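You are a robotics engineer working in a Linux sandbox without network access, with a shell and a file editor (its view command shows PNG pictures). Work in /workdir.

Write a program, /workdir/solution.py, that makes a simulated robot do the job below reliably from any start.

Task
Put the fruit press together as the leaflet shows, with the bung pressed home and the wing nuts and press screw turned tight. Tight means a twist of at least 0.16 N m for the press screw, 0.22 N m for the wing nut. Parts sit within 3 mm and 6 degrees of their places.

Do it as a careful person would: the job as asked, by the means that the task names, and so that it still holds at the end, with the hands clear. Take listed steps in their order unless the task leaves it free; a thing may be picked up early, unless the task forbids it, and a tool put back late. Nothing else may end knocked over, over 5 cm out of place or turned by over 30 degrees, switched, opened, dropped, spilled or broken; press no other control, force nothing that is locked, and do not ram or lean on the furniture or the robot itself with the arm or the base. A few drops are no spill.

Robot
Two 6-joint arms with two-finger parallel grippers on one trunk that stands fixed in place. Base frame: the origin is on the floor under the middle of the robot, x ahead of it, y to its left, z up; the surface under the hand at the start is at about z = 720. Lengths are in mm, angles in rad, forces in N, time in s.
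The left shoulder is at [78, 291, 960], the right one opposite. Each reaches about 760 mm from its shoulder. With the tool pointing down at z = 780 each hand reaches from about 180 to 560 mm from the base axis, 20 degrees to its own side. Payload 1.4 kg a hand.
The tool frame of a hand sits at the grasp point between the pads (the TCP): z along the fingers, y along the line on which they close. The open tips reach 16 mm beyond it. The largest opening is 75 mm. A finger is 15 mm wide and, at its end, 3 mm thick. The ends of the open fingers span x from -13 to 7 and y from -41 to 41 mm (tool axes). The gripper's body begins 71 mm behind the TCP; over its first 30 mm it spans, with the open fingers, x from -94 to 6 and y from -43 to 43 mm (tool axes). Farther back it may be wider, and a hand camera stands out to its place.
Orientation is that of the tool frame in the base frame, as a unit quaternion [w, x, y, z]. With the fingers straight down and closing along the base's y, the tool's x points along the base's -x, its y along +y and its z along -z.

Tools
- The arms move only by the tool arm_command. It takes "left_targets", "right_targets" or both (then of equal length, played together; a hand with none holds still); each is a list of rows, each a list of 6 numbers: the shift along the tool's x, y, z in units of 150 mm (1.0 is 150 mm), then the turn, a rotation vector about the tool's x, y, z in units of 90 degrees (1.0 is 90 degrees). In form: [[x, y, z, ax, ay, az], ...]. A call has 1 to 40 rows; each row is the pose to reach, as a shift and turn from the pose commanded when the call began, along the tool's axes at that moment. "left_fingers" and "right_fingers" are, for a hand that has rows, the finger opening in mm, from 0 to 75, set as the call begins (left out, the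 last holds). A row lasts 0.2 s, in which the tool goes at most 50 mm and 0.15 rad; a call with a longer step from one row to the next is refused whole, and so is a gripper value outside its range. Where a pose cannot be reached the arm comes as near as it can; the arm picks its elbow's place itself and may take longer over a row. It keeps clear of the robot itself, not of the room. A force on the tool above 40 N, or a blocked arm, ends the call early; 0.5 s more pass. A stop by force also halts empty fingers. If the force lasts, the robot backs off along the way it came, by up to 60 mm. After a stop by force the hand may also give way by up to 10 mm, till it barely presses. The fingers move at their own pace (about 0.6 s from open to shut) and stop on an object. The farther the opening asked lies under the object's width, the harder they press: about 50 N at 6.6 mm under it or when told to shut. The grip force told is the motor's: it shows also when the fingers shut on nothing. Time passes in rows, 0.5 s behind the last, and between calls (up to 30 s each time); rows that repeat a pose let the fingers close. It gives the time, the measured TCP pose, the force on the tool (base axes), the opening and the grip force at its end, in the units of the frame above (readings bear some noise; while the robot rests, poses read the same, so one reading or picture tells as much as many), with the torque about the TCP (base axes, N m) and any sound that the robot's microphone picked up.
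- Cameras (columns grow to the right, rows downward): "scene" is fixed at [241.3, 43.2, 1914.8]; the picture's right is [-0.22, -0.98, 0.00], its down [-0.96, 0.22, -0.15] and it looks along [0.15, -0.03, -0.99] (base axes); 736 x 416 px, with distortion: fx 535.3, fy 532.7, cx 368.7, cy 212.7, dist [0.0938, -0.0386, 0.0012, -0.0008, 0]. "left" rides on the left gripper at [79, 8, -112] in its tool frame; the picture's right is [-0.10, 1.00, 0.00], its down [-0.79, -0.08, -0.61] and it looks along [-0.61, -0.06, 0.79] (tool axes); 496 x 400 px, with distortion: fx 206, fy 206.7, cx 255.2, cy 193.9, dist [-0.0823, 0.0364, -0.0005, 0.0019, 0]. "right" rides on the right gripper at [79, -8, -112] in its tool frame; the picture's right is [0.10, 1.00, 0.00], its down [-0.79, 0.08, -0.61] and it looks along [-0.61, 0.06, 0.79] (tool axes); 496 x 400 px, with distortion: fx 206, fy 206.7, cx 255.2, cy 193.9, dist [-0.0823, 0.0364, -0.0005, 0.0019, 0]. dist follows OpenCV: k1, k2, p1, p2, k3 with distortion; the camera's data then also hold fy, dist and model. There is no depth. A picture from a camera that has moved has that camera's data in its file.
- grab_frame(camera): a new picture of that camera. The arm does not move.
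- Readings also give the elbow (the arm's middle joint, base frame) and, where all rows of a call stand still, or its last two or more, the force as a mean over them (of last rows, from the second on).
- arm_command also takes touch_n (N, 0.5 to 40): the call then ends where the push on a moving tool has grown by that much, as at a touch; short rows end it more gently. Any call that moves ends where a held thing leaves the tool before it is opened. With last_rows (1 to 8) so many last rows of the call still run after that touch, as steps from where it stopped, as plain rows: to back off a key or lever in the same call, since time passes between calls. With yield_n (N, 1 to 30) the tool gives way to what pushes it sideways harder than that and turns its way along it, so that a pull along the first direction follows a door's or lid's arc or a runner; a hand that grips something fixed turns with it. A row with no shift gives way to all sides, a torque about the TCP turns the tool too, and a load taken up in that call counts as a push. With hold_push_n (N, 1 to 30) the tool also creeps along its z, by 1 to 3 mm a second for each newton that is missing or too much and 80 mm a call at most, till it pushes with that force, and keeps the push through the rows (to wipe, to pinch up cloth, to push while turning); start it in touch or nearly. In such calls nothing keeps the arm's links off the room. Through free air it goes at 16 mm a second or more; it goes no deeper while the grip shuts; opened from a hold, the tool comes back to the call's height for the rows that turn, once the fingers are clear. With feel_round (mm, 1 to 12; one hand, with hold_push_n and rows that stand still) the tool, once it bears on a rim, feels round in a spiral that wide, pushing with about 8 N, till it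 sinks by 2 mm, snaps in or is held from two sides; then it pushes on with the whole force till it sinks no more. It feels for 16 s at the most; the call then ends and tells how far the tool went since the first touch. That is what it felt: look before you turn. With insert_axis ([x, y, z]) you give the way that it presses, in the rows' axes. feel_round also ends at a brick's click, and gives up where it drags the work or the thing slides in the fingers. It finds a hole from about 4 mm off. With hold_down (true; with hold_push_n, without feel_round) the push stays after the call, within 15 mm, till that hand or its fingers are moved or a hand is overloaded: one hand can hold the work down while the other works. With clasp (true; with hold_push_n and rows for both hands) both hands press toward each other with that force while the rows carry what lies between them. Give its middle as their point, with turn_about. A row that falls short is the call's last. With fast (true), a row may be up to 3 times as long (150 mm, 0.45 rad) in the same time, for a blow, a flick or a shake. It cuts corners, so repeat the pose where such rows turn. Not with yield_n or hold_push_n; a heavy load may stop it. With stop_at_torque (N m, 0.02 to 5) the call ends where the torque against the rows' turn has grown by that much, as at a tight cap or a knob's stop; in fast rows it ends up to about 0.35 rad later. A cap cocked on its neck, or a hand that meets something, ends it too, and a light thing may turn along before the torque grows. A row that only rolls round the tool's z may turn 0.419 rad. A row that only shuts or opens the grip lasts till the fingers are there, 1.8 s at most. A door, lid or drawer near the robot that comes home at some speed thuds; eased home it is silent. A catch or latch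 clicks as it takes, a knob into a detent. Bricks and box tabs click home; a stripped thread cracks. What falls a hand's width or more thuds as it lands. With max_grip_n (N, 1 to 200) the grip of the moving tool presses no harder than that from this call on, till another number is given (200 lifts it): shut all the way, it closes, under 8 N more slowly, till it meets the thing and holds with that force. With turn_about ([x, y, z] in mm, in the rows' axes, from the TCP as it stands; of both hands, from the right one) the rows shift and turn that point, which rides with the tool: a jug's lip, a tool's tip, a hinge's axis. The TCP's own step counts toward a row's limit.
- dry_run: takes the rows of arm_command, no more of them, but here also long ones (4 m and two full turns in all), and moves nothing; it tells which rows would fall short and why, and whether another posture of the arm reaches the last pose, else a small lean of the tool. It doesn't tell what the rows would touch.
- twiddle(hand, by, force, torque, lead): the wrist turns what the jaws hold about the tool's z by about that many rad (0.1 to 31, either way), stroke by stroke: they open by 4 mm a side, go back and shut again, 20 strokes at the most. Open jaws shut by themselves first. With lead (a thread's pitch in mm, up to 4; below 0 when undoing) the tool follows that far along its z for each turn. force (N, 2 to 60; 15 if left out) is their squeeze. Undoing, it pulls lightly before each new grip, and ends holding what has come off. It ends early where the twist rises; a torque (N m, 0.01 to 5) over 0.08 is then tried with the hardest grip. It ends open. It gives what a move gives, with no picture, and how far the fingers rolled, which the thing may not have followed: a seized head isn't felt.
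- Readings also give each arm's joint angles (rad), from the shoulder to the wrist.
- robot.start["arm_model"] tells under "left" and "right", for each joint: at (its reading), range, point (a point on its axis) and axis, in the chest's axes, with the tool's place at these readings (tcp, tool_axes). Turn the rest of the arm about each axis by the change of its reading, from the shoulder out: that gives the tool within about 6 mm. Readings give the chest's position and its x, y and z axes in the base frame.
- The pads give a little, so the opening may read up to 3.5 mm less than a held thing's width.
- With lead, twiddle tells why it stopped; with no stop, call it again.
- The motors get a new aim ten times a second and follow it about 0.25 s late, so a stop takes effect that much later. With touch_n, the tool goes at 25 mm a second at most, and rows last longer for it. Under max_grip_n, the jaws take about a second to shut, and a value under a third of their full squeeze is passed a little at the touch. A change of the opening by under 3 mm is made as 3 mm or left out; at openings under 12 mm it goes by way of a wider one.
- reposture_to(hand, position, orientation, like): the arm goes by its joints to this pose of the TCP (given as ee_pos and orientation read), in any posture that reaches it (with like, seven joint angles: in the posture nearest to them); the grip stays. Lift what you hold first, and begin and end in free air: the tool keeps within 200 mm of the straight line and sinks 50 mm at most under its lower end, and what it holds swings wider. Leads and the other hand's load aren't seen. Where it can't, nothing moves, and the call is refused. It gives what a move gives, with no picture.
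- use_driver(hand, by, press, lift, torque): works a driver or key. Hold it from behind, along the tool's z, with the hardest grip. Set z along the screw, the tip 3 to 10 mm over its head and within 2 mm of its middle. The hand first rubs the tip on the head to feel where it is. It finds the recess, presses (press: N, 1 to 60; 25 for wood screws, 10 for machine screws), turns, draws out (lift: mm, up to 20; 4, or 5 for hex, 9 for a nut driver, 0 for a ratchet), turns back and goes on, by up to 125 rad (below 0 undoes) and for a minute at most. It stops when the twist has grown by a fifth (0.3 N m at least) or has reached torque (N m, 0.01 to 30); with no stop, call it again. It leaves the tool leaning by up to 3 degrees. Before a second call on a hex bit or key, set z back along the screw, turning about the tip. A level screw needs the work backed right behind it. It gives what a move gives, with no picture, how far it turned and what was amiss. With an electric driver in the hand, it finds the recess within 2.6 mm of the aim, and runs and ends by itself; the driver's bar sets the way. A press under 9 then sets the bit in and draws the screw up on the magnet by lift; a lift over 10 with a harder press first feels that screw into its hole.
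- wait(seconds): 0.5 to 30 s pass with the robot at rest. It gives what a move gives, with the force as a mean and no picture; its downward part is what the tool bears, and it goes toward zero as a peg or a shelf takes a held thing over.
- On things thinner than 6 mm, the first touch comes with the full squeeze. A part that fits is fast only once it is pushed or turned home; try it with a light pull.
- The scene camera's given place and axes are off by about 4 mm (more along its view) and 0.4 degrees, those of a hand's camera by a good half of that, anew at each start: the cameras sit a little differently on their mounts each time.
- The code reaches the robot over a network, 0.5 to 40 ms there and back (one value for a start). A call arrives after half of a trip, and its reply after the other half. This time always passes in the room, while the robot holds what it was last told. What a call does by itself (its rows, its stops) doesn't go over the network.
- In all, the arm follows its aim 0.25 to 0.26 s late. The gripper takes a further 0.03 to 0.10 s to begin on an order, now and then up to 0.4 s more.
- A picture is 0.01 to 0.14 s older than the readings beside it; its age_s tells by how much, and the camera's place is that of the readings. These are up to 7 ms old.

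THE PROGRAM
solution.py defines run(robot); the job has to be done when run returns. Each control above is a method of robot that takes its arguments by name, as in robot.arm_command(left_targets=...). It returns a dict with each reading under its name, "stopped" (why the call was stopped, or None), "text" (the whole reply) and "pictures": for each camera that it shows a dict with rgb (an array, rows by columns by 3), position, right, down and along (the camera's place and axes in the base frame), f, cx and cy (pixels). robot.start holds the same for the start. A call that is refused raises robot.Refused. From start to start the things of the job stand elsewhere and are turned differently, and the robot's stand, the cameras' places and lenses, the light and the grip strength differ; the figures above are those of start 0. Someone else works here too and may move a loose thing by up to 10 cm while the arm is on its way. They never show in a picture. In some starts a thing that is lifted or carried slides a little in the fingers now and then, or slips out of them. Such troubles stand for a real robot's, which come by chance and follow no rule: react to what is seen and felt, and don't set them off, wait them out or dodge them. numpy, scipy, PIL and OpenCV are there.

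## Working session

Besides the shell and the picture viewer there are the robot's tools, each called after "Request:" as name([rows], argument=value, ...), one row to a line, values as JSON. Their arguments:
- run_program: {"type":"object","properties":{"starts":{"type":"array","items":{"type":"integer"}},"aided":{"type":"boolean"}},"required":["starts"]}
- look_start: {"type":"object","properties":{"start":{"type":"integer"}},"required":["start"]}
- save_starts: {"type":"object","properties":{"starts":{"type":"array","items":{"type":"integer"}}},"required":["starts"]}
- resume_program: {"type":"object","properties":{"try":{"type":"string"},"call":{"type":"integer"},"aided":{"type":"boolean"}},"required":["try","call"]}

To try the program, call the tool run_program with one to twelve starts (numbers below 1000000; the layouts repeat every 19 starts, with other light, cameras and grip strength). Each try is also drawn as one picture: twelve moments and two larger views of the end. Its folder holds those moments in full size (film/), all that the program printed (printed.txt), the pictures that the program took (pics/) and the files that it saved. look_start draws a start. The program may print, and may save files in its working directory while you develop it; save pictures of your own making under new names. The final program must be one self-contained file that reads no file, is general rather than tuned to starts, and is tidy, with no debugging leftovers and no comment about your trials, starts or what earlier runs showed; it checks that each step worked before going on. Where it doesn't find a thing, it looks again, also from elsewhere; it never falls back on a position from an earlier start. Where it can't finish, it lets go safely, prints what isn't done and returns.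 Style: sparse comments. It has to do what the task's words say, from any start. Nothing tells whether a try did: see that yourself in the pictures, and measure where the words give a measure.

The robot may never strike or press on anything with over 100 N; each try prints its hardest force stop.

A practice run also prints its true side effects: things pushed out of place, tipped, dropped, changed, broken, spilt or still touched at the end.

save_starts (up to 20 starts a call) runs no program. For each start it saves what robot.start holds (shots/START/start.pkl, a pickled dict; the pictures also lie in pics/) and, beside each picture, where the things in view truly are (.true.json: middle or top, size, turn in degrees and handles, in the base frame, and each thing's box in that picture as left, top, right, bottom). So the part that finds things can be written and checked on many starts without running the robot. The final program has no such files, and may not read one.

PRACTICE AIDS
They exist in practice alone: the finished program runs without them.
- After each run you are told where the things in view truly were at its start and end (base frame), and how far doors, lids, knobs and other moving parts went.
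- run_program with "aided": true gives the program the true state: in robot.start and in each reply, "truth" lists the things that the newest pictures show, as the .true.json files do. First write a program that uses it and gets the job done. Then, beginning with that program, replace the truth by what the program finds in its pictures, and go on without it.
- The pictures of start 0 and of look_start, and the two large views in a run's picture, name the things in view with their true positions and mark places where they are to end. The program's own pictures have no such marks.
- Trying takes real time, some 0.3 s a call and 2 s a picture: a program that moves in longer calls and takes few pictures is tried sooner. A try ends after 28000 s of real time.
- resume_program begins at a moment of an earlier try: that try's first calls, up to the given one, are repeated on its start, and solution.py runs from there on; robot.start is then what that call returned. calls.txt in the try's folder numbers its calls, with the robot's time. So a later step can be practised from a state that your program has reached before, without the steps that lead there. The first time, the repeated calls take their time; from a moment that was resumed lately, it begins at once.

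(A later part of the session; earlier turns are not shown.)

```bash
cd /workdir && wc -l src/*.py && cat build.sh && ls runs | tail -20
```

```text
   146 src/a_geometry.py
    82 src/b_kinematics.py
   343 src/c_shape.py
   281 src/d_arm.py
   464 src/e_vision.py
   302 src/f_plan.py
   277 src/g_job.py
   354 src/h_carry.py
   206 src/i_turn.py
   205 src/j_steps.py
  2660 total
#!/bin/bash
# ./build.sh final | ./build.sh EXPERIMENT
cd /workdir
if [ "$1" = final ]; then cat src/*.py | grep -v '^ *dbg' > solution.py; else cat src/*.py dev/debug.py exp/$1.py > solution.py; fi
python3 -m py_compile solution.py && wc -l solution.py
054_start13
055_start20
055_start21
055_start22
055_start24
055_start25
055_start27
056_start19
056_start23
056_start26
056_start28
056_start29
056_start30
057_start19
058_start31
058_start32
058_start33
058_start34
058_start35
058_start38
```

```bash
cd /workdir && cat src/h_carry.py
```

```text
# ---------------------------------------------------------------- taking and putting

HOVER, SHUT = 8.0, 1.5
TIP = np.array([2.5, 0, 11.0])


class Carrier(Hands):
    def spot(self, arm, thing):
        """Looks at a thing that is to be taken, and at its neighbours."""
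        room, root = self.room, thing.holder or thing
        view = self.look(arm, root)
        if thing.holder:
            room.adjust([view], {thing: spread(0.7, 0.7, 0.5, 1.5, 1.5, 2)}, reaches=(2, 1.5))
        elif len(thing.part.rests) > 1 and thing.part.small:
            room.reconsider(view, thing, 0.25)
        elif thing.part.alike:
            room.refine([view], thing)
        fit, count = room.agreement([view], thing)
        dbg("  spot", thing, fit, count, room.tint([view], thing))
        dbg_view(room, view)
        place = thing.middle
        for other in room.known():
            if other.holder is None and other not in (self.base, self.leaflet):
                if np.linalg.norm(other.middle - place) < 130 + other.part.size and room.absent(view, other):
                    dbg("  absent", other)
                    other.lose()
        if thing.found and count > 20 and fit < 0.25:
            thing.lose()
        if self.lost():
            raise Failed(f"the {self.lost()[0].part.name} is not where it was")

    def clear_above(self, thing, tool, gap):
        """By how much the tool must rise to have its fingers just above the thing."""
        return float(np.clip(thing.corners[:, 2].max() + 10 - carry(tool, fingertips(gap))[:, 2].min(), 10, 45))

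    def grip(self, arm, thing, grasp, width, pinch=False):
        """Goes down on the thing and shuts the fingers; a pinch is gentle, and of any width."""
        rise, opening = Stop(thing.pose).rise, width + (PINCH_SPARE if pinch else SPARE)
        self.trying = arm, thing.pose @ grasp
        self.travel(arm, arm.solve(shift(z=rise) @ thing.pose @ grasp), opening)
        close = self.clear_above(thing, thing.pose @ grasp, opening)
        for height in (close, 0):
            planned = thing.pose @ grasp
            self.spot(arm, thing)
            goal = thing.pose @ grasp
            cramped = self.planner.crowd_cost(arm, goal[None], np.array([opening]), Stop(thing.pose), [thing], -1.0)
            if cramped[0] >= NO_WAY or np.abs(displacement(planned, goal) * np.repeat([1, 40], 3)).max() > 10:
                self.trying = None
                raise Failed(f"the {thing.part.name} lies otherwise")
            if not height:
                arm.settle(shift(z=close) @ goal, 1.2, TIP)
            arm.line(shift(z=height) @ goal, 20 if height else 8, free=bool(height))
        arm.settle(goal, 1.0, TIP, 2, free=False)
        dbg("  at grasp", arm.miss(goal))
        low = carry(goal, fingertips(opening))[:, 2].min() - thing.corners[:, 2].min()
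        if thing.part.slim and low < 5:
            arm.follow(arm.solve(pose(p=np.outer([0.5, 1], -(low + 2) * UP)) @ goal), (TIP, -1.0 * UP), False)
            dbg("  on table", arm.miss(goal), low)
            arm.fingers(0, max_grip_n=12 if pinch else 200)
        error = offset(inv(arm.pose) @ goal) * [1, 0, 1, 0, 1, 0]
        arm.relax(0, max_grip_n=12 if pinch else 200)
        dbg("  gap", arm.gap, width, arm.miss(goal))
        if arm.gap < SHUT or not pinch and not -5 < arm.gap - width < 2.5:
            arm.fingers(opening)
            raise Failed(f"the {thing.part.name} was missed")
        thing.hand_to(arm, nudge(error) @ inv(grasp))
        arm.cargo, arm.held_gap, arm.held_at, arm.held_as, arm.mishaps = thing, arm.gap, arm.pose, thing.local, 0

    def take(self, arm, thing, grasp, width, pinch=False):
        aside, rise = self.planner.way_out(thing), Stop(thing.pose).rise
        self.grip(arm, thing, grasp, width, pinch)
        if aside.any():
            dbg("  aside", aside)
            arm.line(pose(p=aside) @ arm.pose, 8, free=False)
        arm.line(shift(z=rise) @ arm.pose, 15, free=False)

    def make_way(self, thing, plan):
        """Sets aside a loose part without which the plan can be made. Tells whether there was one."""
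        places = {other: other.local for other in self.room.known()
                  if other.holder is None and other.part.holds and other is not thing and other not in self.waiting}
        for other in places:
            other.local = None
        best = plan()
        for other in sorted(places, key=lambda other: -other.part.size) if best else []:
            other.local = places[other]
            still = plan()
            best, other.local = still or best, other.local if still else None
        blockers = [other for other in places if other.local is None] if best else []
        for other in places:
            other.local = places[other]
        if blockers:
            dbg("MAKE WAY", blockers[0])
            self.waiting.append(thing)
            self.place(blockers[0], self.planner.set_downs(blockers[0], [thing.middle, best[-1].where[:3, 3], self.base.middle]))
            self.waiting.pop()
        return bool(blockers)

    def rake(self, thing):
        """Pushes a thing along the table with a stave. It has to be looked for afterwards."""
        staves = sorted((stave for stave in self.staves if stave.holder is self.rack),
                        key=lambda stave: np.linalg.norm(stave.middle - self.base.middle))
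        for stave, (start, way) in ((stave, rake) for stave in staves[:4] for rake in self.planner.rakes(thing, stave)[:8]):
            stop, pocket = Stop(inv(self.base.pose) @ start, self.base, 36), Stop(stave.local, self.rack, 25)
            taste = functools.partial(self.planner.way_cost, stop, way)
            if self.planner.plan(stave, [stop], (), taste):
                break
        else:
            raise Failed(f"no way to take the {thing.part.name}")
        dbg("RAKE", start, way)
        arm, stop, goal = self.bring(stave, [stop], (), taste)
        self.lower(arm, goal, stop.entry)
        arm.line(pose(p=way) @ goal, 5, free=False)
        dbg("  raked", arm.miss(pose(p=way) @ goal, arm.foot))
        arm.line(pose(p=stop.rise * UP - 8 * unit(way)) @ arm.pose, 12, free=False)
        thing.put(pose(p=way) @ thing.pose)
        thing.lose()
        self.place(stave, [pocket])

    def shove(self, thing):
        """Takes a thing that can't be taken properly by any hold to a better place."""
        slim, planner = thing.part.slim, self.planner
        stops = planner.set_downs(thing) if slim else planner.roomier(thing)
        plan = planner.plan(thing, stops, rough=True)
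        if plan:
            _, arm, grasp, width, stop = plan
            (self.take if slim else self.grip)(arm, thing, grasp, width, pinch=slim)
            self.put_down(arm, stop, slim)
        elif not self.make_way(thing, lambda: planner.plan(thing, stops, rough=True)):
            self.rake(thing)
        self.find()

    def put_down(self, arm, stop, lifted=True):
        """Sets down what the hand holds, however it sits in the fingers. It has to be looked for afterwards."""
        thing, goal = arm.cargo, stop.where @ inv(arm.cargo.local)
        if lifted:
            self.travel(arm, arm.solve(shift(z=stop.rise) @ goal))
        arm.line(goal, 10, free=False)
        self.release(arm, stop)
        thing.lose()

    def put_aside(self, arm):
        """Sets down what the hand holds, in the open if it can, else where it was taken."""
        thing = arm.cargo
        taken = arm.held_at @ thing.local
        plan = self.planner.plan(thing, [Stop(place) for place in self.planner.free_places(thing, taken)])
        self.put_down(arm, plan[-1] if plan else Stop(taken))

    def inspect(self, arm, view, knocked):
        """Fits the held thing to the view. It may have slid down in the fingers, or also have swung or turned there."""
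        room, thing, best = self.room, arm.cargo, (-1, None)
        down, before = unit(-arm.pose[2, :3] * [1, 0, 1]), thing.local
        drops = pose(p=np.outer(np.arange(14), down))
        guesses = [(drops @ thing.local, 2.5, 0.8), (drops @ arm.held_as, 2.5, 0.8)]
        if knocked or thing.part.rocks:
            drop, swing = grid(np.arange(-3, 14), span(30, 1.5)).T
            guesses.append((pose(ry(swing), np.outer(drop, down)) @ arm.held_as, 0, 3.8))
        if thing.part.skews:
            drop, skew, x, y = grid(np.arange(0, 8, 1.5), span(5, 0.5), span(3, 1), span(1.5, 0.75)).T
            moves = pose(turn(np.outer(np.radians(skew), down)), np.outer(drop, down) + np.c_[x, y, 0 * x])
            guesses.append((moves @ arm.held_as, 0, 0.8))
        for places, head_start, ay in guesses:
            thing.local = places[0] if head_start else before
            room.choose([view], thing, arm.pose @ places, 1.0, head_start)
            room.adjust([view], {thing: spread_about(arm.pose, thing.pose, x=1.2, y=1, z=1.2, ax=1, ay=ay, az=1)})
            fit, count = room.agreement([view], thing)
            dbg("    guess", offset(thing.local @ inv(arm.held_as)) * np.repeat([1, 57.3], 3), fit, count)
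            if fit > 1.15 * best[0] + 3 / (count + 1):
                best = fit, thing.local
        thing.local = best[1]
        dbg("  in hand", offset(thing.local @ inv(before)) * np.repeat([1, 57.3], 3), best[0], fit, count)
        dbg_view(room, view)

    def sight(self, arm, stop, knocked=False):
        """Looks at the held thing and its place together; gives the tool's pose that puts it there."""
        self.inspect(arm, self.look(arm, stop.on), knocked or arm.mishaps > 0)
        goal = stop.where @ inv(arm.cargo.local)
        if arm.margin(arm.solve(shift(z=stop.entry + HOVER) @ goal)) < 0:
            raise Failed(f"the {arm.cargo.part.name} can't be put there as it is held")
        return goal

    def approach(self, arm, stop):
        """Brings the held thing to just above the place where it enters."""
        top, above = shift(z=stop.rise) @ stop.where @ inv(arm.cargo.local), shift(z=stop.entry + HOVER)
        self.trying = arm, stop.where @ inv(arm.cargo.local)
        self.travel(arm, arm.solve(top if stop.peek is None else pose(p=stop.peek) @ top))
        goal = self.sight(arm, stop)
        if stop.peek is not None:
            arm.line(shift(z=stop.rise) @ goal, 12)
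        arm.line(above @ goal, 12)
        for _ in range(3 if stop.on else 0):
            goal = self.sight(arm, stop)
            if arm.miss(above @ goal, arm.foot)[2] > HOVER - 2:
                arm.line(shift(z=HOVER + 4) @ arm.pose, 8, free=False)
            dbg("  off", arm.miss(above @ goal, arm.foot))
            near = np.linalg.norm(arm.miss(goal, arm.foot)[:2]) < 4
            arm.settle(above @ goal, 0.7, arm.foot)
            if near:
                break
        dbg("  settled", arm.miss(above @ goal, arm.foot))
        return goal

    def wiggle(self, arm, goal, radius, push=2.0, stretch=1.0):
        """Takes the foot of the held thing round a circle, bearing down lightly. It may be stretched in the line of sight."""
        circle = at_height(ngon(radius, 8) * [1, stretch], 0) @ rz(heading(goal[:3, 1])).T
        arm.follow(arm.solve(pose(p=np.r_[circle, 0.6 * circle, [[0, 0, 0]]]) @ goal), (arm.foot, -push * UP), False)

    def lower(self, arm, goal, entry):
        """Lowers the held thing into its place, feeling round where it catches, or at least till it can be let go."""
        radii, drift = [1.2, 2, 2, 3, 3, 4, 2.5, 1.5], np.zeros(3)
        left = -arm.miss(goal, arm.foot)[2]
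        if not entry:
            arm.line(goal, 5, free=False)
            return arm.follow(arm.solve(pose(p=np.outer([-2, -4, -6], UP)) @ goal), (arm.foot, -0.5 * UP), False, 2)
        while left > 2.5:
            if np.linalg.norm(arm.miss(goal, arm.foot)[:2]) > 9:
                raise Failed(f"the {arm.cargo.part.name} went astray")
            height = max(left - (HOVER + 10 if left > entry else 20), -2)
            arm.line(pose(p=drift + height * UP) @ goal, 5 if left > entry else 8, free=False)
            left = -arm.miss(goal, arm.foot)[2]
            dbg("  lower", height, arm.miss(goal, arm.foot), arm.force)
            caught = left
            while left > max(height, 0) + 3.2 and left > caught - 4:
                if not radii and left < entry - 8:
                    return
                if not radii:
                    raise Failed(f"the {arm.cargo.part.name} doesn't go in")
                radius, on_rim = radii.pop(0), left > entry - 4
                if on_rim:
                    drift[:2] = np.clip(drift + 0.6 * arm.miss(goal, arm.foot), -6, 6)[:2]
                self.wiggle(arm, pose(p=drift + max(left - 4, -2) * UP) @ goal, radius, stretch=1.8 if on_rim and radius > 2 else 1)
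                left = -arm.miss(goal, arm.foot)[2]
                dbg("  wiggle", arm.miss(goal, arm.foot), arm.force)
            if height < 0 and left < 3.2:
                return
            drift[:] = 0

    def back_out(self, arm, thing):
        """Draws the open fingers out from under the thing, if they are there."""
        hand, back = arm.balls(arm.q, arm.gap)[:-13], -unit(arm.pose[:3, 2] * [1, 1, 0])
        lifts = np.outer(np.arange(0, 40, 3), [0, 0, 1, 0])[:, None]
        for distance in range(0, 60, 3):
            room = self.room.clearance(hand + lifts + np.r_[distance * back, 0], [thing], floor=False).min()
            if room > (7 if distance else -2.5):
                break
        if distance:
            dbg("  back out", distance)
            arm.line(pose(p=distance * back) @ arm.pose, 6, free=False)

    def release(self, arm, stop, sure=False):
        """Lets go and, unless sure of it, looks whether the thing sits in its seat."""
        thing = arm.cargo
        arm.relax()
        arm.cargo, aside = None, (thing.pose - stop.where)[:3, 3] * [1, 1, 0] * (stop.on is None)
        thing.put(pose(p=aside) @ (stop.where if stop.lands is None else stop.lands), stop.on)
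        arm.fingers(arm.gap + stop.spare + 1.5)
        self.back_out(arm, thing)
        top = shift(z=stop.rise) @ arm.pose
        arm.line(shift(z=self.clear_above(thing, arm.pose, arm.gap) + 8) @ arm.pose, 8, free=False)
        if stop.on and not sure:
            self.check(self.look(arm, stop.on), thing, stop.entry)
        arm.line(top, 20, free=False)

    def empty_hands(self, keep=None):
        """Puts back what the hands hold, but for the thing to keep."""
        for arm in self.arms:
            if arm.cargo not in (None, keep):
                self.put_aside(arm)
                self.find()

    def bring(self, thing, goals, middles=(), taste=None):
        """Carries the thing to just above one of the goals, if need be putting it down to take it anew."""
        self.empty_hands(thing)
        for _ in range(7):
            self.need(thing)
            plan = self.planner.plan(thing, goals, middles, taste)
            if plan is None:
                if thing.holder in self.arms:
                    self.empty_hands()
                elif not self.make_way(thing, lambda: self.planner.plan(thing, goals, middles, taste)):
                    self.shove(thing)
                continue
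            _, arm, grasp, width, stop = plan
            if arm.cargo is None:
                self.take(arm, thing, grasp, width)
            goal = self.approach(arm, stop)
            if stop in goals:
                return arm, stop, goal
            self.lower(arm, goal, stop.entry)
            self.release(arm, stop)
        raise Failed(f"the {thing.part.name} can't be taken the right way")

    def place(self, thing, goals, middles=(), taste=None):
        if any(goal.holds(thing) for goal in goals):
            return
        arm, stop, goal = self.bring(thing, goals, middles, taste)
        self.lower(arm, goal, stop.entry)
        self.release(arm, stop)

    def check(self, view, thing, entry):
        """Makes sure that a thing sits in its place, and not above or beside it."""
        room, seat, results = self.room, thing.pose, []
        for shifts in ([[0, 0, 0]], np.outer(np.arange(5, entry + 12, 1.5), UP)):
            room.choose([view], thing, pose(p=shifts) @ seat, 1.0)
            room.adjust([view], {thing: spread(0.7, 0.7, 1.5, 1.5, 1.5, 1)})
            fit, count = room.agreement([view], *room.family(thing.holder))
            results.append((*room.agreement([view], thing), fit * (count + 3), room.evidence(view, thing), thing.pose))
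            dbg("PLACED", thing, offset(inv(seat) @ thing.pose) * np.repeat([1, 57.3], 3), *room.agreement([view], thing))
            thing.put(seat, thing.holder)
        dbg_view(room, view)
        (fit, count, hits, *seated), (high_fit, _, high_hits, *raised) = results
        dbg("  hits", hits, high_hits)
        evidence, where = raised if high_fit > 1.15 * fit + 3 / (count + 1) and high_hits > hits + 1 else seated
        if evidence < 0.4:
            thing.lose()
            raise Failed(f"the {thing.part.name} is not in its place")
        if where[2, 3] > seat[2, 3] + 4:
            thing.put(where, thing.holder)
            raise Failed(f"the {thing.part.name} is not seated")

    def withdraw(self):
        """After a mishap: takes the hands straight up, and puts down what is badly held."""
        for arm in self.arms:
            low = carry(arm.pose, fingertips(arm.gap))[:, 2].min()
            if arm.cargo and arm.gap < SHUT:
                arm.cargo.lose()
                arm.cargo = None
            if not arm.cargo and arm.gap > SHUT and arm.squeeze > 5:
                arm.relax(arm.gap + 12)
            if arm.cargo:
                low = min(low, arm.cargo.corners[:, 2].min())
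            if low < ABOVE_ALL - 10:
                arm.line(shift(z=ABOVE_ALL - low) @ arm.pose, 15, free=False)
            arm.mishaps += 1
            if arm.cargo and (abs(arm.gap - arm.held_gap) > 4 or arm.mishaps > 3):
                self.put_aside(arm)

    def attempt(self, step, *details):
        """Does a step; after a mishap, again and by preference in another way."""
        self.planner.shunned = []
        for tries_left in range(14, -1, -1):
            try:
                self.trying, self.waiting = None, []
                self.withdraw()
                self.find()
                return step(*details)
            except Exception as why:
                dbg("FAILED", why, "" if isinstance(why, Failed) else "CRASH " + __import__("traceback").format_exc())
                self.planner.shunned += [self.trying] if self.trying else []
                for thing in self.room.things:
                    thing.sought = False
                if not tries_left:
                    raise
```

```bash
cd /workdir && cat src/g_job.py
```

```text
# ---------------------------------------------------------------- looking and moving

# Tool place, heading and tilt of the left hand's first looks; the right hand's are their mirror image.
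SURVEY = (((340, 400, 1000), 0, 0), ((470, 330, 1010), -25, 22), ((340, 150, 1000), 20, 0),
          ((420, 60, 1010), -15, 28), ((330, 60, 990), -75, 5))
PARK = ((230, 520, 1010), 10, 5)


class Hands:
    def __init__(self, robot):
        self.robot = robot
        self.left, self.right = self.arms = [Arm(robot, side) for side in ("left", "right")]
        self.left.other, self.right.other = self.right, self.left
        self.scene = Mount(robot.start["pictures"]["scene"])
        self.room = room = Room(self.arms)
        self.planner, self.trying, self.waiting = Planner(room), None, []
        self.base, self.rack, self.cage, self.beam, self.ram, self.strainer, self.block, self.bung, self.leaflet = (
            room.add(make()) for make in
            (make_base, make_rack, make_cage, make_beam, make_ram, make_strainer, make_block, make_bung, make_leaflet))
        stave, nut = make_stave(), make_nut()
        self.staves = [room.add(stave, pocket, self.rack) for pocket in POCKETS]
        self.nuts = [room.add(nut), room.add(nut)]
        self.screw = room.add(make_screw(), pose(rz(90), (0, 0, 4)), self.block)

    def view(self, picture, arm=None):
        mount = arm or self.scene
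        q = arm and arm.chain.ik(camera_pose(picture) @ inv(arm.lens)) - TRAIL * arm.slack
        balls = np.vstack([other.balls(other.q, other.gap) for other in self.arms])
        eye = arm.pose @ arm.lens @ nudge(arm.errors[11:]) if arm else mount.camera(q, mount.errors)
        balls = np.c_[carry(inv(eye), balls[:, :3]), balls[:, 3] + (1.5 if arm else 8)]
        return View(picture, mount, q, balls[np.linalg.norm(balls[:, :3], axis=1) > balls[:, 3] + 25])

    def snap(self, arm=None):
        name = arm.side if arm else "scene"
        return self.view(self.robot.grab_frame(camera=name)["pictures"][name], arm)

    def look(self, arm, at=None):
        """A picture by the hand's camera. Laid over the press and the thing, it corrects the hand's place."""
        room, view = self.room, self.snap(arm)
        if at is None:
            return view
        given, place, before, results = view.pose, at.local, at.pose, []
        seated = at.rides(self.base)
        loose = spread(0.7, 0.7, 0.2, az=0.6) if seated else spread(2, 2, 0.2, az=150 / at.part.size)
        movers = {} if at is self.base else {at: loose}
        press = room.family(self.base)
        shown = list(dict.fromkeys(press + room.family(at)))
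        for coarse in (False, True):
            view.pose, at.local = given, place
            if coarse and seated:
                room.swivel(view, shown, 1.5)
            elif coarse:
                room.choose([view], at, pose(p=grid(span(5, 1), span(5, 1), span(2, 1))) @ before, 1.0)
                level = shift(z=before[2, 3] - at.pose[2, 3])
                view.pose = level @ view.pose
                at.put(level @ at.pose, at.holder)
            room.adjust([view], movers, press, reaches=(3.5, 2.5, 1.5))
            results.append((np.prod(room.agreement([view], *shown)), view.pose, at.local))
        _, view.pose, at.local = max(results, key=lambda result: result[0])
        if seated:
            view.pose, at.local = before @ inv(at.pose) @ view.pose, place
        arm.correction = view.pose @ inv(given) @ arm.correction
        dbg("  camera", (arm.pose - inv(arm.correction) @ arm.pose)[:3, 3], np.degrees(angle_axis(arm.correction[:3, :3])), results[0][0], results[1][0], movers and at)
        return view

    def posture(self, arm, place, yaw, tilt):
        return arm.chain.ik(pose(pointing(arm.sign * yaw, tilt), np.multiply(place, [1, arm.sign, 1])))

    def park(self, arm):
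        q = self.posture(arm, *PARK)
        if np.abs(arm.q - q).max() > 0.1:
            arm.sweep(self.planner.route(arm, q, arm.gap))

    def travel(self, arm, q, fingers=None):
        if arm.margin(q) < -0.05:
            raise Failed("the place is out of reach")
        self.park(arm.other)
        arm.correction = np.eye(4)
        arm.sweep(self.planner.route(arm, q, max(arm.gap, fingers or 0)), fingers=fingers, rest=2)

    def tour(self, arm, lean):
        """Pictures of the whole table by the hand's camera."""
        shots = []
        for place, yaw, tilt in SURVEY:
            arm.sweep([self.posture(arm, place, yaw + lean, tilt + abs(lean) / 2)], fingers=75, rest=2)
            shots.append(self.snap(arm))
        arm.tone = np.median([view.table_tone() for view in shots], 0) - 0.1
        arm.sweep([self.posture(arm, (380, 300, 1030), 0, 15), self.posture(arm, *PARK)])
        return shots

    def survey(self):
        """Finds all things, and with them the errors of the arms and cameras."""
        room = self.room
        views = [self.view(self.robot.start["pictures"]["scene"])]
        for arm in self.arms:
            arm.sweep([self.posture(arm, *PARK)])
        views.append(self.snap())
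        self.scene.tone = views[-1].table_tone()
        large = [self.base, self.rack, self.cage, self.beam, self.ram, self.strainer, self.block]
        for lean in (0, 20, -20):
            shots = {arm: self.tour(arm, lean) for arm in self.arms}
            for least in (0.42, 0.42, 0.36, 0.3):
                for thing in large:
                    if not thing.found:
                        room.search(views, thing, least=least)
                for arm in self.arms:
                    views += self.align(arm, shots[arm], views, [thing for thing in large if thing.found])
                if all(thing.found for thing in large) and (least < 0.4 or not any(shots.values())):
                    break
            if self.base.found and all(arm.aligned for arm in self.arms):
                break
        else:
            raise Failed("the press was not found")
        x, y, yaw = grid(span(7, 1.2), span(7, 1.2), span(3, 1)).T
        room.choose(views, self.base, self.base.pose @ pose(rz(yaw), np.c_[x, y, 0 * x]), 1.0)
        room.area = WORK_AREA[:2] + around(self.base.middle, 510)[2:]
        self.find_leaflet(views)
        for thing in large:
            if thing is not self.base and not (thing.found and room.search(views, thing, around(thing.middle, 75))):
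                room.search(views, thing)
        room.adjust(views, {thing: spread(5, 5, 0.3, az=2) for thing in large if thing.found}, reaches=(4, 3, 3, 2, 2, 1.5), learn=True)
        sides = [self.base.pose @ pose(rz(yaw)) for yaw in (0, 180)]
        self.base.put(min(sides, key=lambda M: room.shade(views, carry(M, [DRAIN, 0, FLOOR - 2]))))
        for thing in (*self.nuts, self.bung):
            room.search(views, thing, least=0.33)
        dbg("SURVEY", self)
        with contextlib.suppress(Failed):
            self.find(views)

    def find_leaflet(self, views):
        middle = self.base.pose[:2, 3] + [190, 150]
        self.leaflet.put(on_table(*middle))
        for half, step, blur in (((130, 260, 18), (14, 14, 4.5), 3.0), ((14, 14, 4), (3, 3, 1), 1.0)):
            x, y, yaw = grid(*map(span, half, step)).T
            poses = self.leaflet.pose @ pose(rz(yaw), np.c_[x, y, 0 * x])
            self.room.choose(self.room.best_views(views, carry(self.leaflet.pose, [50, 0, 110]), 20, 2) + views[1:2],
                             self.leaflet, poses, blur)
        self.room.adjust(views, {self.leaflet: spread(5, 5, az=2)})
        dbg("leaflet", self.leaflet, self.room.agreement(views, self.leaflet))

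    def align(self, arm, shots, views, things):
        """Takes from shots those that can be laid over the things, and returns them."""
        room, good, merits = self.room, [], {}
        marks = [member for thing in things for member in room.family(thing)]
        for view in sorted(shots, key=lambda view: -len(room.outline(view, marks)[0])):
            guide = good or [other for other in views if other.mount is arm]
            errors, doubt = arm.errors, arm.doubt
            if guide:
                room.adjust(guide, {}, marks, reaches=(1.5,), learn=True)
            view.pose = arm.camera(view.q, arm.errors)
            arm.errors, arm.doubt = errors, doubt
            room.swivel(view, marks, 3.5 if guide else 8.0)
            room.adjust([view], {}, marks, reaches=(5, 4, 3, 2))
            fits, counts = np.transpose([room.agreement([view], thing) for thing in things])
            merits[view] = fits @ counts / (counts.sum() + 30)
            dbg("  align", arm.side, merits[view], fits, counts)
            good = [other for other in merits if merits[other] > max(0.42, 0.8 * max(merits.values()))]
        shots[:] = [view for view in shots if view not in good]
        arm.aligned |= bool(good)
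        if arm.aligned:
            room.adjust(views + good, {thing: spread(5, 5, 0.3, az=2) for thing in things}, marks)
        return good

    def vantage(self, point, distances, apart_from=None):
        """Takes a hand to where its camera sees the point well, and returns that arm."""
        options, probes = [], point + np.r_[at_height(ngon(12, 5), 3), [6 * UP]]
        things = [thing for thing in self.room.known() if np.linalg.norm(thing.middle - point) > 5]
        yaw, tilt, distance = grid(np.arange(-160, 161, 20), np.arange(-45, 46, 10), distances).T
        for arm in self.arms:
            tools = pose(pointing(yaw, tilt), point) @ pose(p=-arm.lens[:3, 3] - np.outer(distance, [-0.25, 0, 0.97]))
            stack = arm.solve(tools, exact=False)
            cost = distance / 60 + np.abs(tilt + 10) / 30 + 0.2 * np.abs(stack - arm.q).sum(1)
            usable = arm.margin(stack) > 0.22
            options += [(price, arm, q, eye) for price, q, eye in zip(cost[usable], stack[usable], carry(tools[usable], [arm.lens[:3, 3]])[:, 0])]
        options = [(price + 1.5 * self.room.hidden(eye, probes, things).sum(), arm, q) for price, arm, q, eye in options
                   if apart_from is None or np.linalg.norm(eye - apart_from) > 80]
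        for price, arm, q in sorted(options, key=lambda option: option[0]):
            if price < 11 and self.planner.clearance(arm, q, arm.gap) > 20:
                self.travel(arm, q)
                return arm
        return None

    def lost(self):
        """The things without a place that have not been looked for since."""
        return [thing for thing in self.room.things if thing.local is None and not thing.sought]

    def need(self, thing):
        if not thing.found:
            raise Failed(f"the {thing.part.name} was not found")

    def find(self, earlier=()):
        """Looks for the things without a place, from one side after another."""
        refuted = []
        for view in self.lookouts(earlier) if self.lost() else ():
            for thing in self.lost():
                if self.discover(view, thing, refuted):
                    place = thing.middle
                    dbg("FIND?", thing)
                    if not self.confirm(view, thing):
                        refuted.append(place)
                        thing.local = thing.holder = None
                dbg("FIND", thing)
            dbg_view(self.room, view)
            if not self.lost():
                return
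        for thing in self.lost():
            thing.sought = True

    def discover(self, view, thing, refuted):
        """Looks for a thing in a picture: in its last place, close by, anywhere on the table, and on other things."""
        room = self.room
        if thing.last_seen is None:
            return room.search([view], thing, WORK_AREA, TABLE, 0.45, refuted)
        thing.local, thing.holder = thing.last_place
        if thing.found and any(np.linalg.norm(thing.middle - place) < 5 for place in refuted):
            thing.local = thing.holder = None
        if thing.found and thing.holder:
            if thing.part.pitch:
                room.choose([view], thing, thing.pose @ pose(rz(np.arange(0, 180, 5))), 1.0)
            room.adjust([view], {thing: spread(2, 2, 1, az=2)})
            if room.evidence(view, thing, 0) > 0.55:
                return True
            thing.local = thing.holder = None
        if any(room.search([view], thing, area, TABLE, least, refuted)
               for area, least in ((around(thing.last_seen, 140), 0.36), (WORK_AREA, 0.45))):
            return True
        ledges = [(self.base, FLOOR, 85), (self.rack, 29, 85), (self.beam, 15.5, 115)]
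        for ledge, height, half in ledges[:3 if thing.part.small else int(thing.part.size < 55)]:
            if ledge.found and ledge is not thing:
                level = ledge.pose[2, 3] + height
                if room.search([view], thing, around(ledge.middle, half), level, 0.45, refuted):
                    if room.room_at(np.r_[thing.middle[:2], level - 3], [ledge]) < 0:
                        return True
                    thing.local = None
        return False

    def confirm(self, view, thing):
        """Takes a second, closer look at a thing that was found."""
        arm = self.vantage(thing.middle, np.array([140, 190, 250]) + thing.part.size, view.eye)
        if arm is None:
            return thing.middle[0] > WORK_AREA[0]
        view = self.look(arm, thing.holder)
        dbg_view(self.room, view)
        if thing.holder:
            return self.room.evidence(view, thing) > 0.4
        return self.room.reconsider(view, thing, 0.33)

    def lookouts(self, earlier):
        """Pictures from where the hands are, from above, and then of what is still unseen of the table."""
        room, (x0, x1, y0, y1) = self.room, self.room.area
        cells = at_height(grid(np.arange(x0 + 40, x1, 15), np.arange(y0 + 30, y1, 15)), TABLE + 10)
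        cells[np.linalg.norm((cells - self.base.middle)[:, :2], axis=1) < 90, 2] += FLOOR
        cells = cells[room.clearance(np.c_[cells, 0 * cells[:, 0]][:, None], room.known(), floor=False) > 6]
        wanted = np.ones(len(cells))
        for thing in self.lost():
            if thing.last_seen is not None:
                wanted += 30 * np.exp(-(np.linalg.norm((cells - thing.last_seen)[:, :2], axis=1) / 130) ** 4)
        near = np.linalg.norm(cells[:, None] - cells, axis=2) < 60

        def seen(view):
            wanted[(np.linalg.norm(cells - view.eye, axis=1) < 480) & ~room.covered(view, cells)] *= 0.25
            return view

        for view in earlier:
            seen(view)
        for arm in [] if earlier else sorted(self.arms, key=lambda arm: arm.pose[2, 3]) + [None]:
            yield self.look(arm)
        for _ in range(16):
            centre = np.argmax(wanted * (near @ wanted))
            wanted[centre] = 0
            arm = self.vantage(cells[centre], (200, 260, 330))
            if arm:
                yield seen(self.look(arm))
            else:
                wanted[near[centre]] *= 0.5
```

```bash
cd /workdir && cat src/j_steps.py
```

```text
# ---------------------------------------------------------------- the leaflet's steps

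STAGES = ["bung", "strainer disc", "basket cage", "staves", "press ram", "cross beam", "wing nuts", "press screw"]


def upright_hand(arm, tools):
    return np.maximum(np.degrees(np.arccos(np.clip(-tools[:, 2, 2], -1, 1))) - 45, 0) / 15


class Job(Turner):
    def fit_bung(self):
        self.need(self.bung)
        goals = [Stop(pose(rz(yaw), (DRAIN, 0, FLOOR - 7.2)), self.base, 7.2) for yaw in (0, 120, 240)]
        arm, stop, goal = self.bring(self.bung, goals, self.planner.lay_downs(self.bung))
        snapped = self.press(arm, self.enter(arm, stop, goal))
        self.release(arm, stop, snapped)
        if not snapped:
            raise Failed("the bung doesn't snap home")

    def fit_strainer(self):
        self.place(self.strainer, [Stop(pose(rz(yaw), (0, 0, FLOOR)), self.base, 18) for yaw in (0, 120, 240)])

    def fit_cage(self):
        """Takes the cage down a little off centre, to clear the bung, and then onto the pins."""
        goals = [Stop(pose(rz(yaw), (0, 0, FLOOR)), self.base, 25) for yaw in (90, -90)]
        if any(goal.holds(self.cage) for goal in goals):
            return
        arm, stop, goal = self.bring(self.cage, goals)
        aside = pose(p=3.5 * self.base.pose[:3, 0]) @ goal
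        arm.settle(shift(z=stop.entry + HOVER) @ aside, 0.7, arm.foot)
        arm.line(shift(z=20) @ aside, 5, free=False)
        arm.settle(shift(z=20) @ goal, 0.7, arm.foot, 2, free=False)
        dbg("  past bung", arm.miss(goal, arm.foot))
        self.lower(arm, goal, 17)
        self.release(arm, stop)

    def slot_order(self):
        """The slots that take a stave by its narrow sides come first, while there is room beside them."""
        way = unit((self.cage.middle - self.right.chain.shoulder)[:2])
        along = [(self.cage.pose @ slot)[:2, 0] @ way for slot in SLOTS]
        return [SLOTS[k] for k in np.argsort([-abs(a) - 0.01 * a for a in along])]

    def pick_end(self, stave, plan):
        """Takes that end of a fallen stave for its top which gives the better plan."""
        ends, costs = [stave.pose, stave.pose @ pose(ry(180), 98 * UP)], []
        for stave.local in ends:
            costs.append((plan() or [NO_WAY])[0])
        stave.local = ends[np.argmin(costs)]

    def fit_stave(self, slot):
        seat = self.cage.pose @ slot
        goals = [Stop(shift(z=drop) @ slot @ pose(rz(yaw)), self.cage, 72 - drop, seat @ pose(rz(yaw)), cost, 6)
                 for drop, cost in ((0, 0), (8, 0.3), (18, 1.5)) for yaw in (0, 180)]
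        staves = [stave for stave in self.staves if stave.found]
        loose = [stave for stave in staves if stave.holder is not self.cage or np.linalg.norm((stave.pose - seat)[:2, 3]) < 10]
        if not loose:
            self.need(next(stave for stave in self.staves if not stave.found))
        pockets = [Stop(pocket, self.rack, 25) for pocket in POCKETS
                   if all(np.linalg.norm((self.rack.pose @ pocket - stave.pose)[:3, 3]) > 15 for stave in loose)]
        for stave in sorted(loose, key=lambda stave: (stave.holder is None, stave.holder is not self.cage)):
            if stave.holder is not self.rack:
                middles = pockets + (self.planner.set_downs(stave) if slant(stave.resting) > 45 else [])
                if stave.holder is None:
                    self.pick_end(stave, lambda: self.planner.plan(stave, goals, middles, upright_hand))
                return self.place(stave, goals, middles, upright_hand)
        dbg("SLOT", heading(seat[:3, 0]))
        dbg_quiet(True)
        for middles in ([], pockets):
            plans = [self.planner.plan(stave, goals, middles, upright_hand) for stave in loose]
            costs = [plan[0] if plan else NO_WAY for plan in plans]
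            if min(costs) < 4.6:
                break
        dbg_quiet(False)
        far = [np.linalg.norm(stave.middle - self.right.chain.shoulder) for stave in loose]
        self.place(loose[np.argmin(costs - 0.004 * np.array(far))], goals, pockets, upright_hand)

    def off_centre(self, ram):
        """Looks into the basket from above; tells how far the ram stands from the middle of the press."""
        room, middle = self.room, self.base.pose @ shift(z=FLOOR + 20)
        arm = self.vantage(carry(middle, 88 * UP), (130, 160, 190))
        if arm is None:
            raise Failed("the basket can't be looked into")
        view, cage = self.look(arm, self.base), self.cage.local
        room.choose([view], ram, pose(p=grid(span(6, 1), span(6, 1), [0])) @ middle, 1.0)
        room.adjust([view], {ram: spread(2, 2, 0.2), self.cage: spread(1, 1, 0.1, az=1)}, [self.base], (2, 1.5, 1.5))
        dbg("  ram at", (ram.pose - middle)[:3, 3], *room.agreement([view], ram), "cage", (self.cage.local - cage)[:3, 3], arm, tilt_of(arm.pose))
        dbg_view(room, view)
        self.cage.local = cage
        return (ram.pose - middle)[:3, 3] * [1, 1, 0]

    def fit_ram(self):
        """Lowers the ram into the basket. It has play there, and is shifted till it stands in the middle."""
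        ram, goals = self.ram, [Stop(pose(rz(yaw), (0, 0, FLOOR + 20)), self.base, 78) for yaw in (0, 120, 240)]
        self.need(ram)
        if ram.holder is not self.base or ram.pose[2, 3] > goals[0].where[2, 3] + 4:
            self.place(ram, goals, (), upright_hand)
        for within in (1.4, 1.4, 1.7, 2.0, 2.3):
            error, seen = self.off_centre(ram), ram.pose
            if np.linalg.norm(error) < within:
                return
            plan = self.planner.plan(ram, goals, (), upright_hand)
            if plan is None:
                raise Failed("no way to take the press ram")
            _, arm, grasp, width, stop = plan
            self.grip(arm, ram, grasp, width)
            ram.local[::2, 3] = (inv(arm.pose) @ seen)[::2, 3]
            goal = pose(p=(stop.where - ram.pose)[:3, 3] * [1, 1, 0]) @ arm.pose
            dbg("  shift", arm.miss(goal))
            arm.line(shift(z=4) @ arm.pose, 4, free=False)
            arm.settle(shift(z=4) @ goal, 0.6, arm.foot)
            arm.line(goal, 4, free=False)
            arm.settle(goal, 0.7, arm.foot, 2, free=False)
            dbg("  shifted", arm.miss(goal, arm.foot))
            self.release(arm, stop, sure=True)
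        raise Failed("the press ram is off centre")

    def stand_nut(self, nut):
        """Stands a nut on its foot in the open. Let go at a slant, it tips onto its foot."""
        for _ in range(6):
            self.need(nut)
            if slant(nut.resting) < 10:
                return
            goals = [Stop(place @ pose(rx(side * lean), 8.4 * np.sin(np.radians(lean)) * UP), None, 0, place, cost, spare, back=lean)
                     for place in self.planner.free_places(nut, np.eye(4)) for side in (-1, 1)
                     for lean, cost, spare in ((0, 0, 12), (20, 0.25, 12), (30, 0.55, 12), (36, 1.5, 4.5))]
            self.place(nut, goals, self.planner.lay_downs(nut))
            nut.lose()
            self.find()
        raise Failed("the wing nut doesn't stand")

    def fit_beam(self):
        self.place(self.beam, [Stop(pose(rz(yaw), (0, 0, SHOULDER)), self.base, STUD_TOP - SHOULDER, peek=(-45, 0, 0))
                               for yaw in (90, -90)])

    def fit_nut(self, side):
        """Winds a nut onto the stud on this side; the two nuts are alike."""
        def order(nut):
            if not nut.found:
                return 2, 0
            if nut.holder is self.base:
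                return (-2 if side * nut.local[1, 3] > 0 else 3), 0
            return -(nut.holder in self.arms), np.linalg.norm(nut.middle - goals[0].where[:3, 3])

        goals = [Stop(pose(rz(yaw), (0, side * POST, STUD_TOP - 11)), self.base, 11) for yaw in range(0, 360, 15)]
        nut = min(self.nuts, key=order)
        self.need(nut)
        if nut.holder is not self.base:
            self.stand_nut(nut)
            arm, stop, goal = self.bring(nut, goals, self.planner.set_downs(nut), upright_hand)
            self.enter(arm, stop, goal)
            self.release(arm, stop)
        self.wind(nut, TABLE + BEAM_TOP)

    def fit_screw(self):
        if self.screw.holder is not self.base:
            goals = [Stop(pose(rz(yaw), (0, 0, SHOULDER - 10.5)), self.base, 36.5) for yaw in range(0, 360, 15)]
            arm, stop, goal = self.bring(self.screw, goals, (), upright_hand)
            self.enter(arm, stop, goal)
            self.release(arm, stop)
        self.crank(self.screw, TABLE + FLOOR + 108)

    def steps(self):
        """What is to be done, in the leaflet's order: the stage, a step and its details."""
        yield "bung", self.fit_bung
        yield "strainer disc", self.fit_strainer
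        yield "basket cage", self.fit_cage
        for slot in self.slot_order():
            yield "staves", self.fit_stave, slot
        yield "press ram", self.fit_ram
        for nut in self.nuts:
            yield "cross beam", self.stand_nut, nut
        yield "cross beam", self.fit_beam
        for side in (1, -1):
            yield "wing nuts", self.fit_nut, side
        yield "press screw", self.fit_screw

    def clear_off(self):
        """Puts back whatever is still held, and takes the hands away."""
        for _ in range(3):
            try:
                self.withdraw()
                for arm in self.arms:
                    if arm.cargo:
                        self.put_aside(arm)
                    self.park(arm)
                return
            except Failed as why:
                print(f"While clearing off, {why}.")


def run(robot):
    job, stage = Job(robot), STAGES[0]
    try:
        job.survey()
        dbg_save(job, "survey")
        for stage, *step in job.steps():
            job.attempt(*step)
            dbg_save(job, stage)
        print("The press is put together.")
    except Exception as why:
        dbg("CRASH", __import__("traceback").format_exc())
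        print(f"Stopped, as {why}. Not done: {', '.join(STAGES[STAGES.index(stage):])}.")
    job.clear_off()
```

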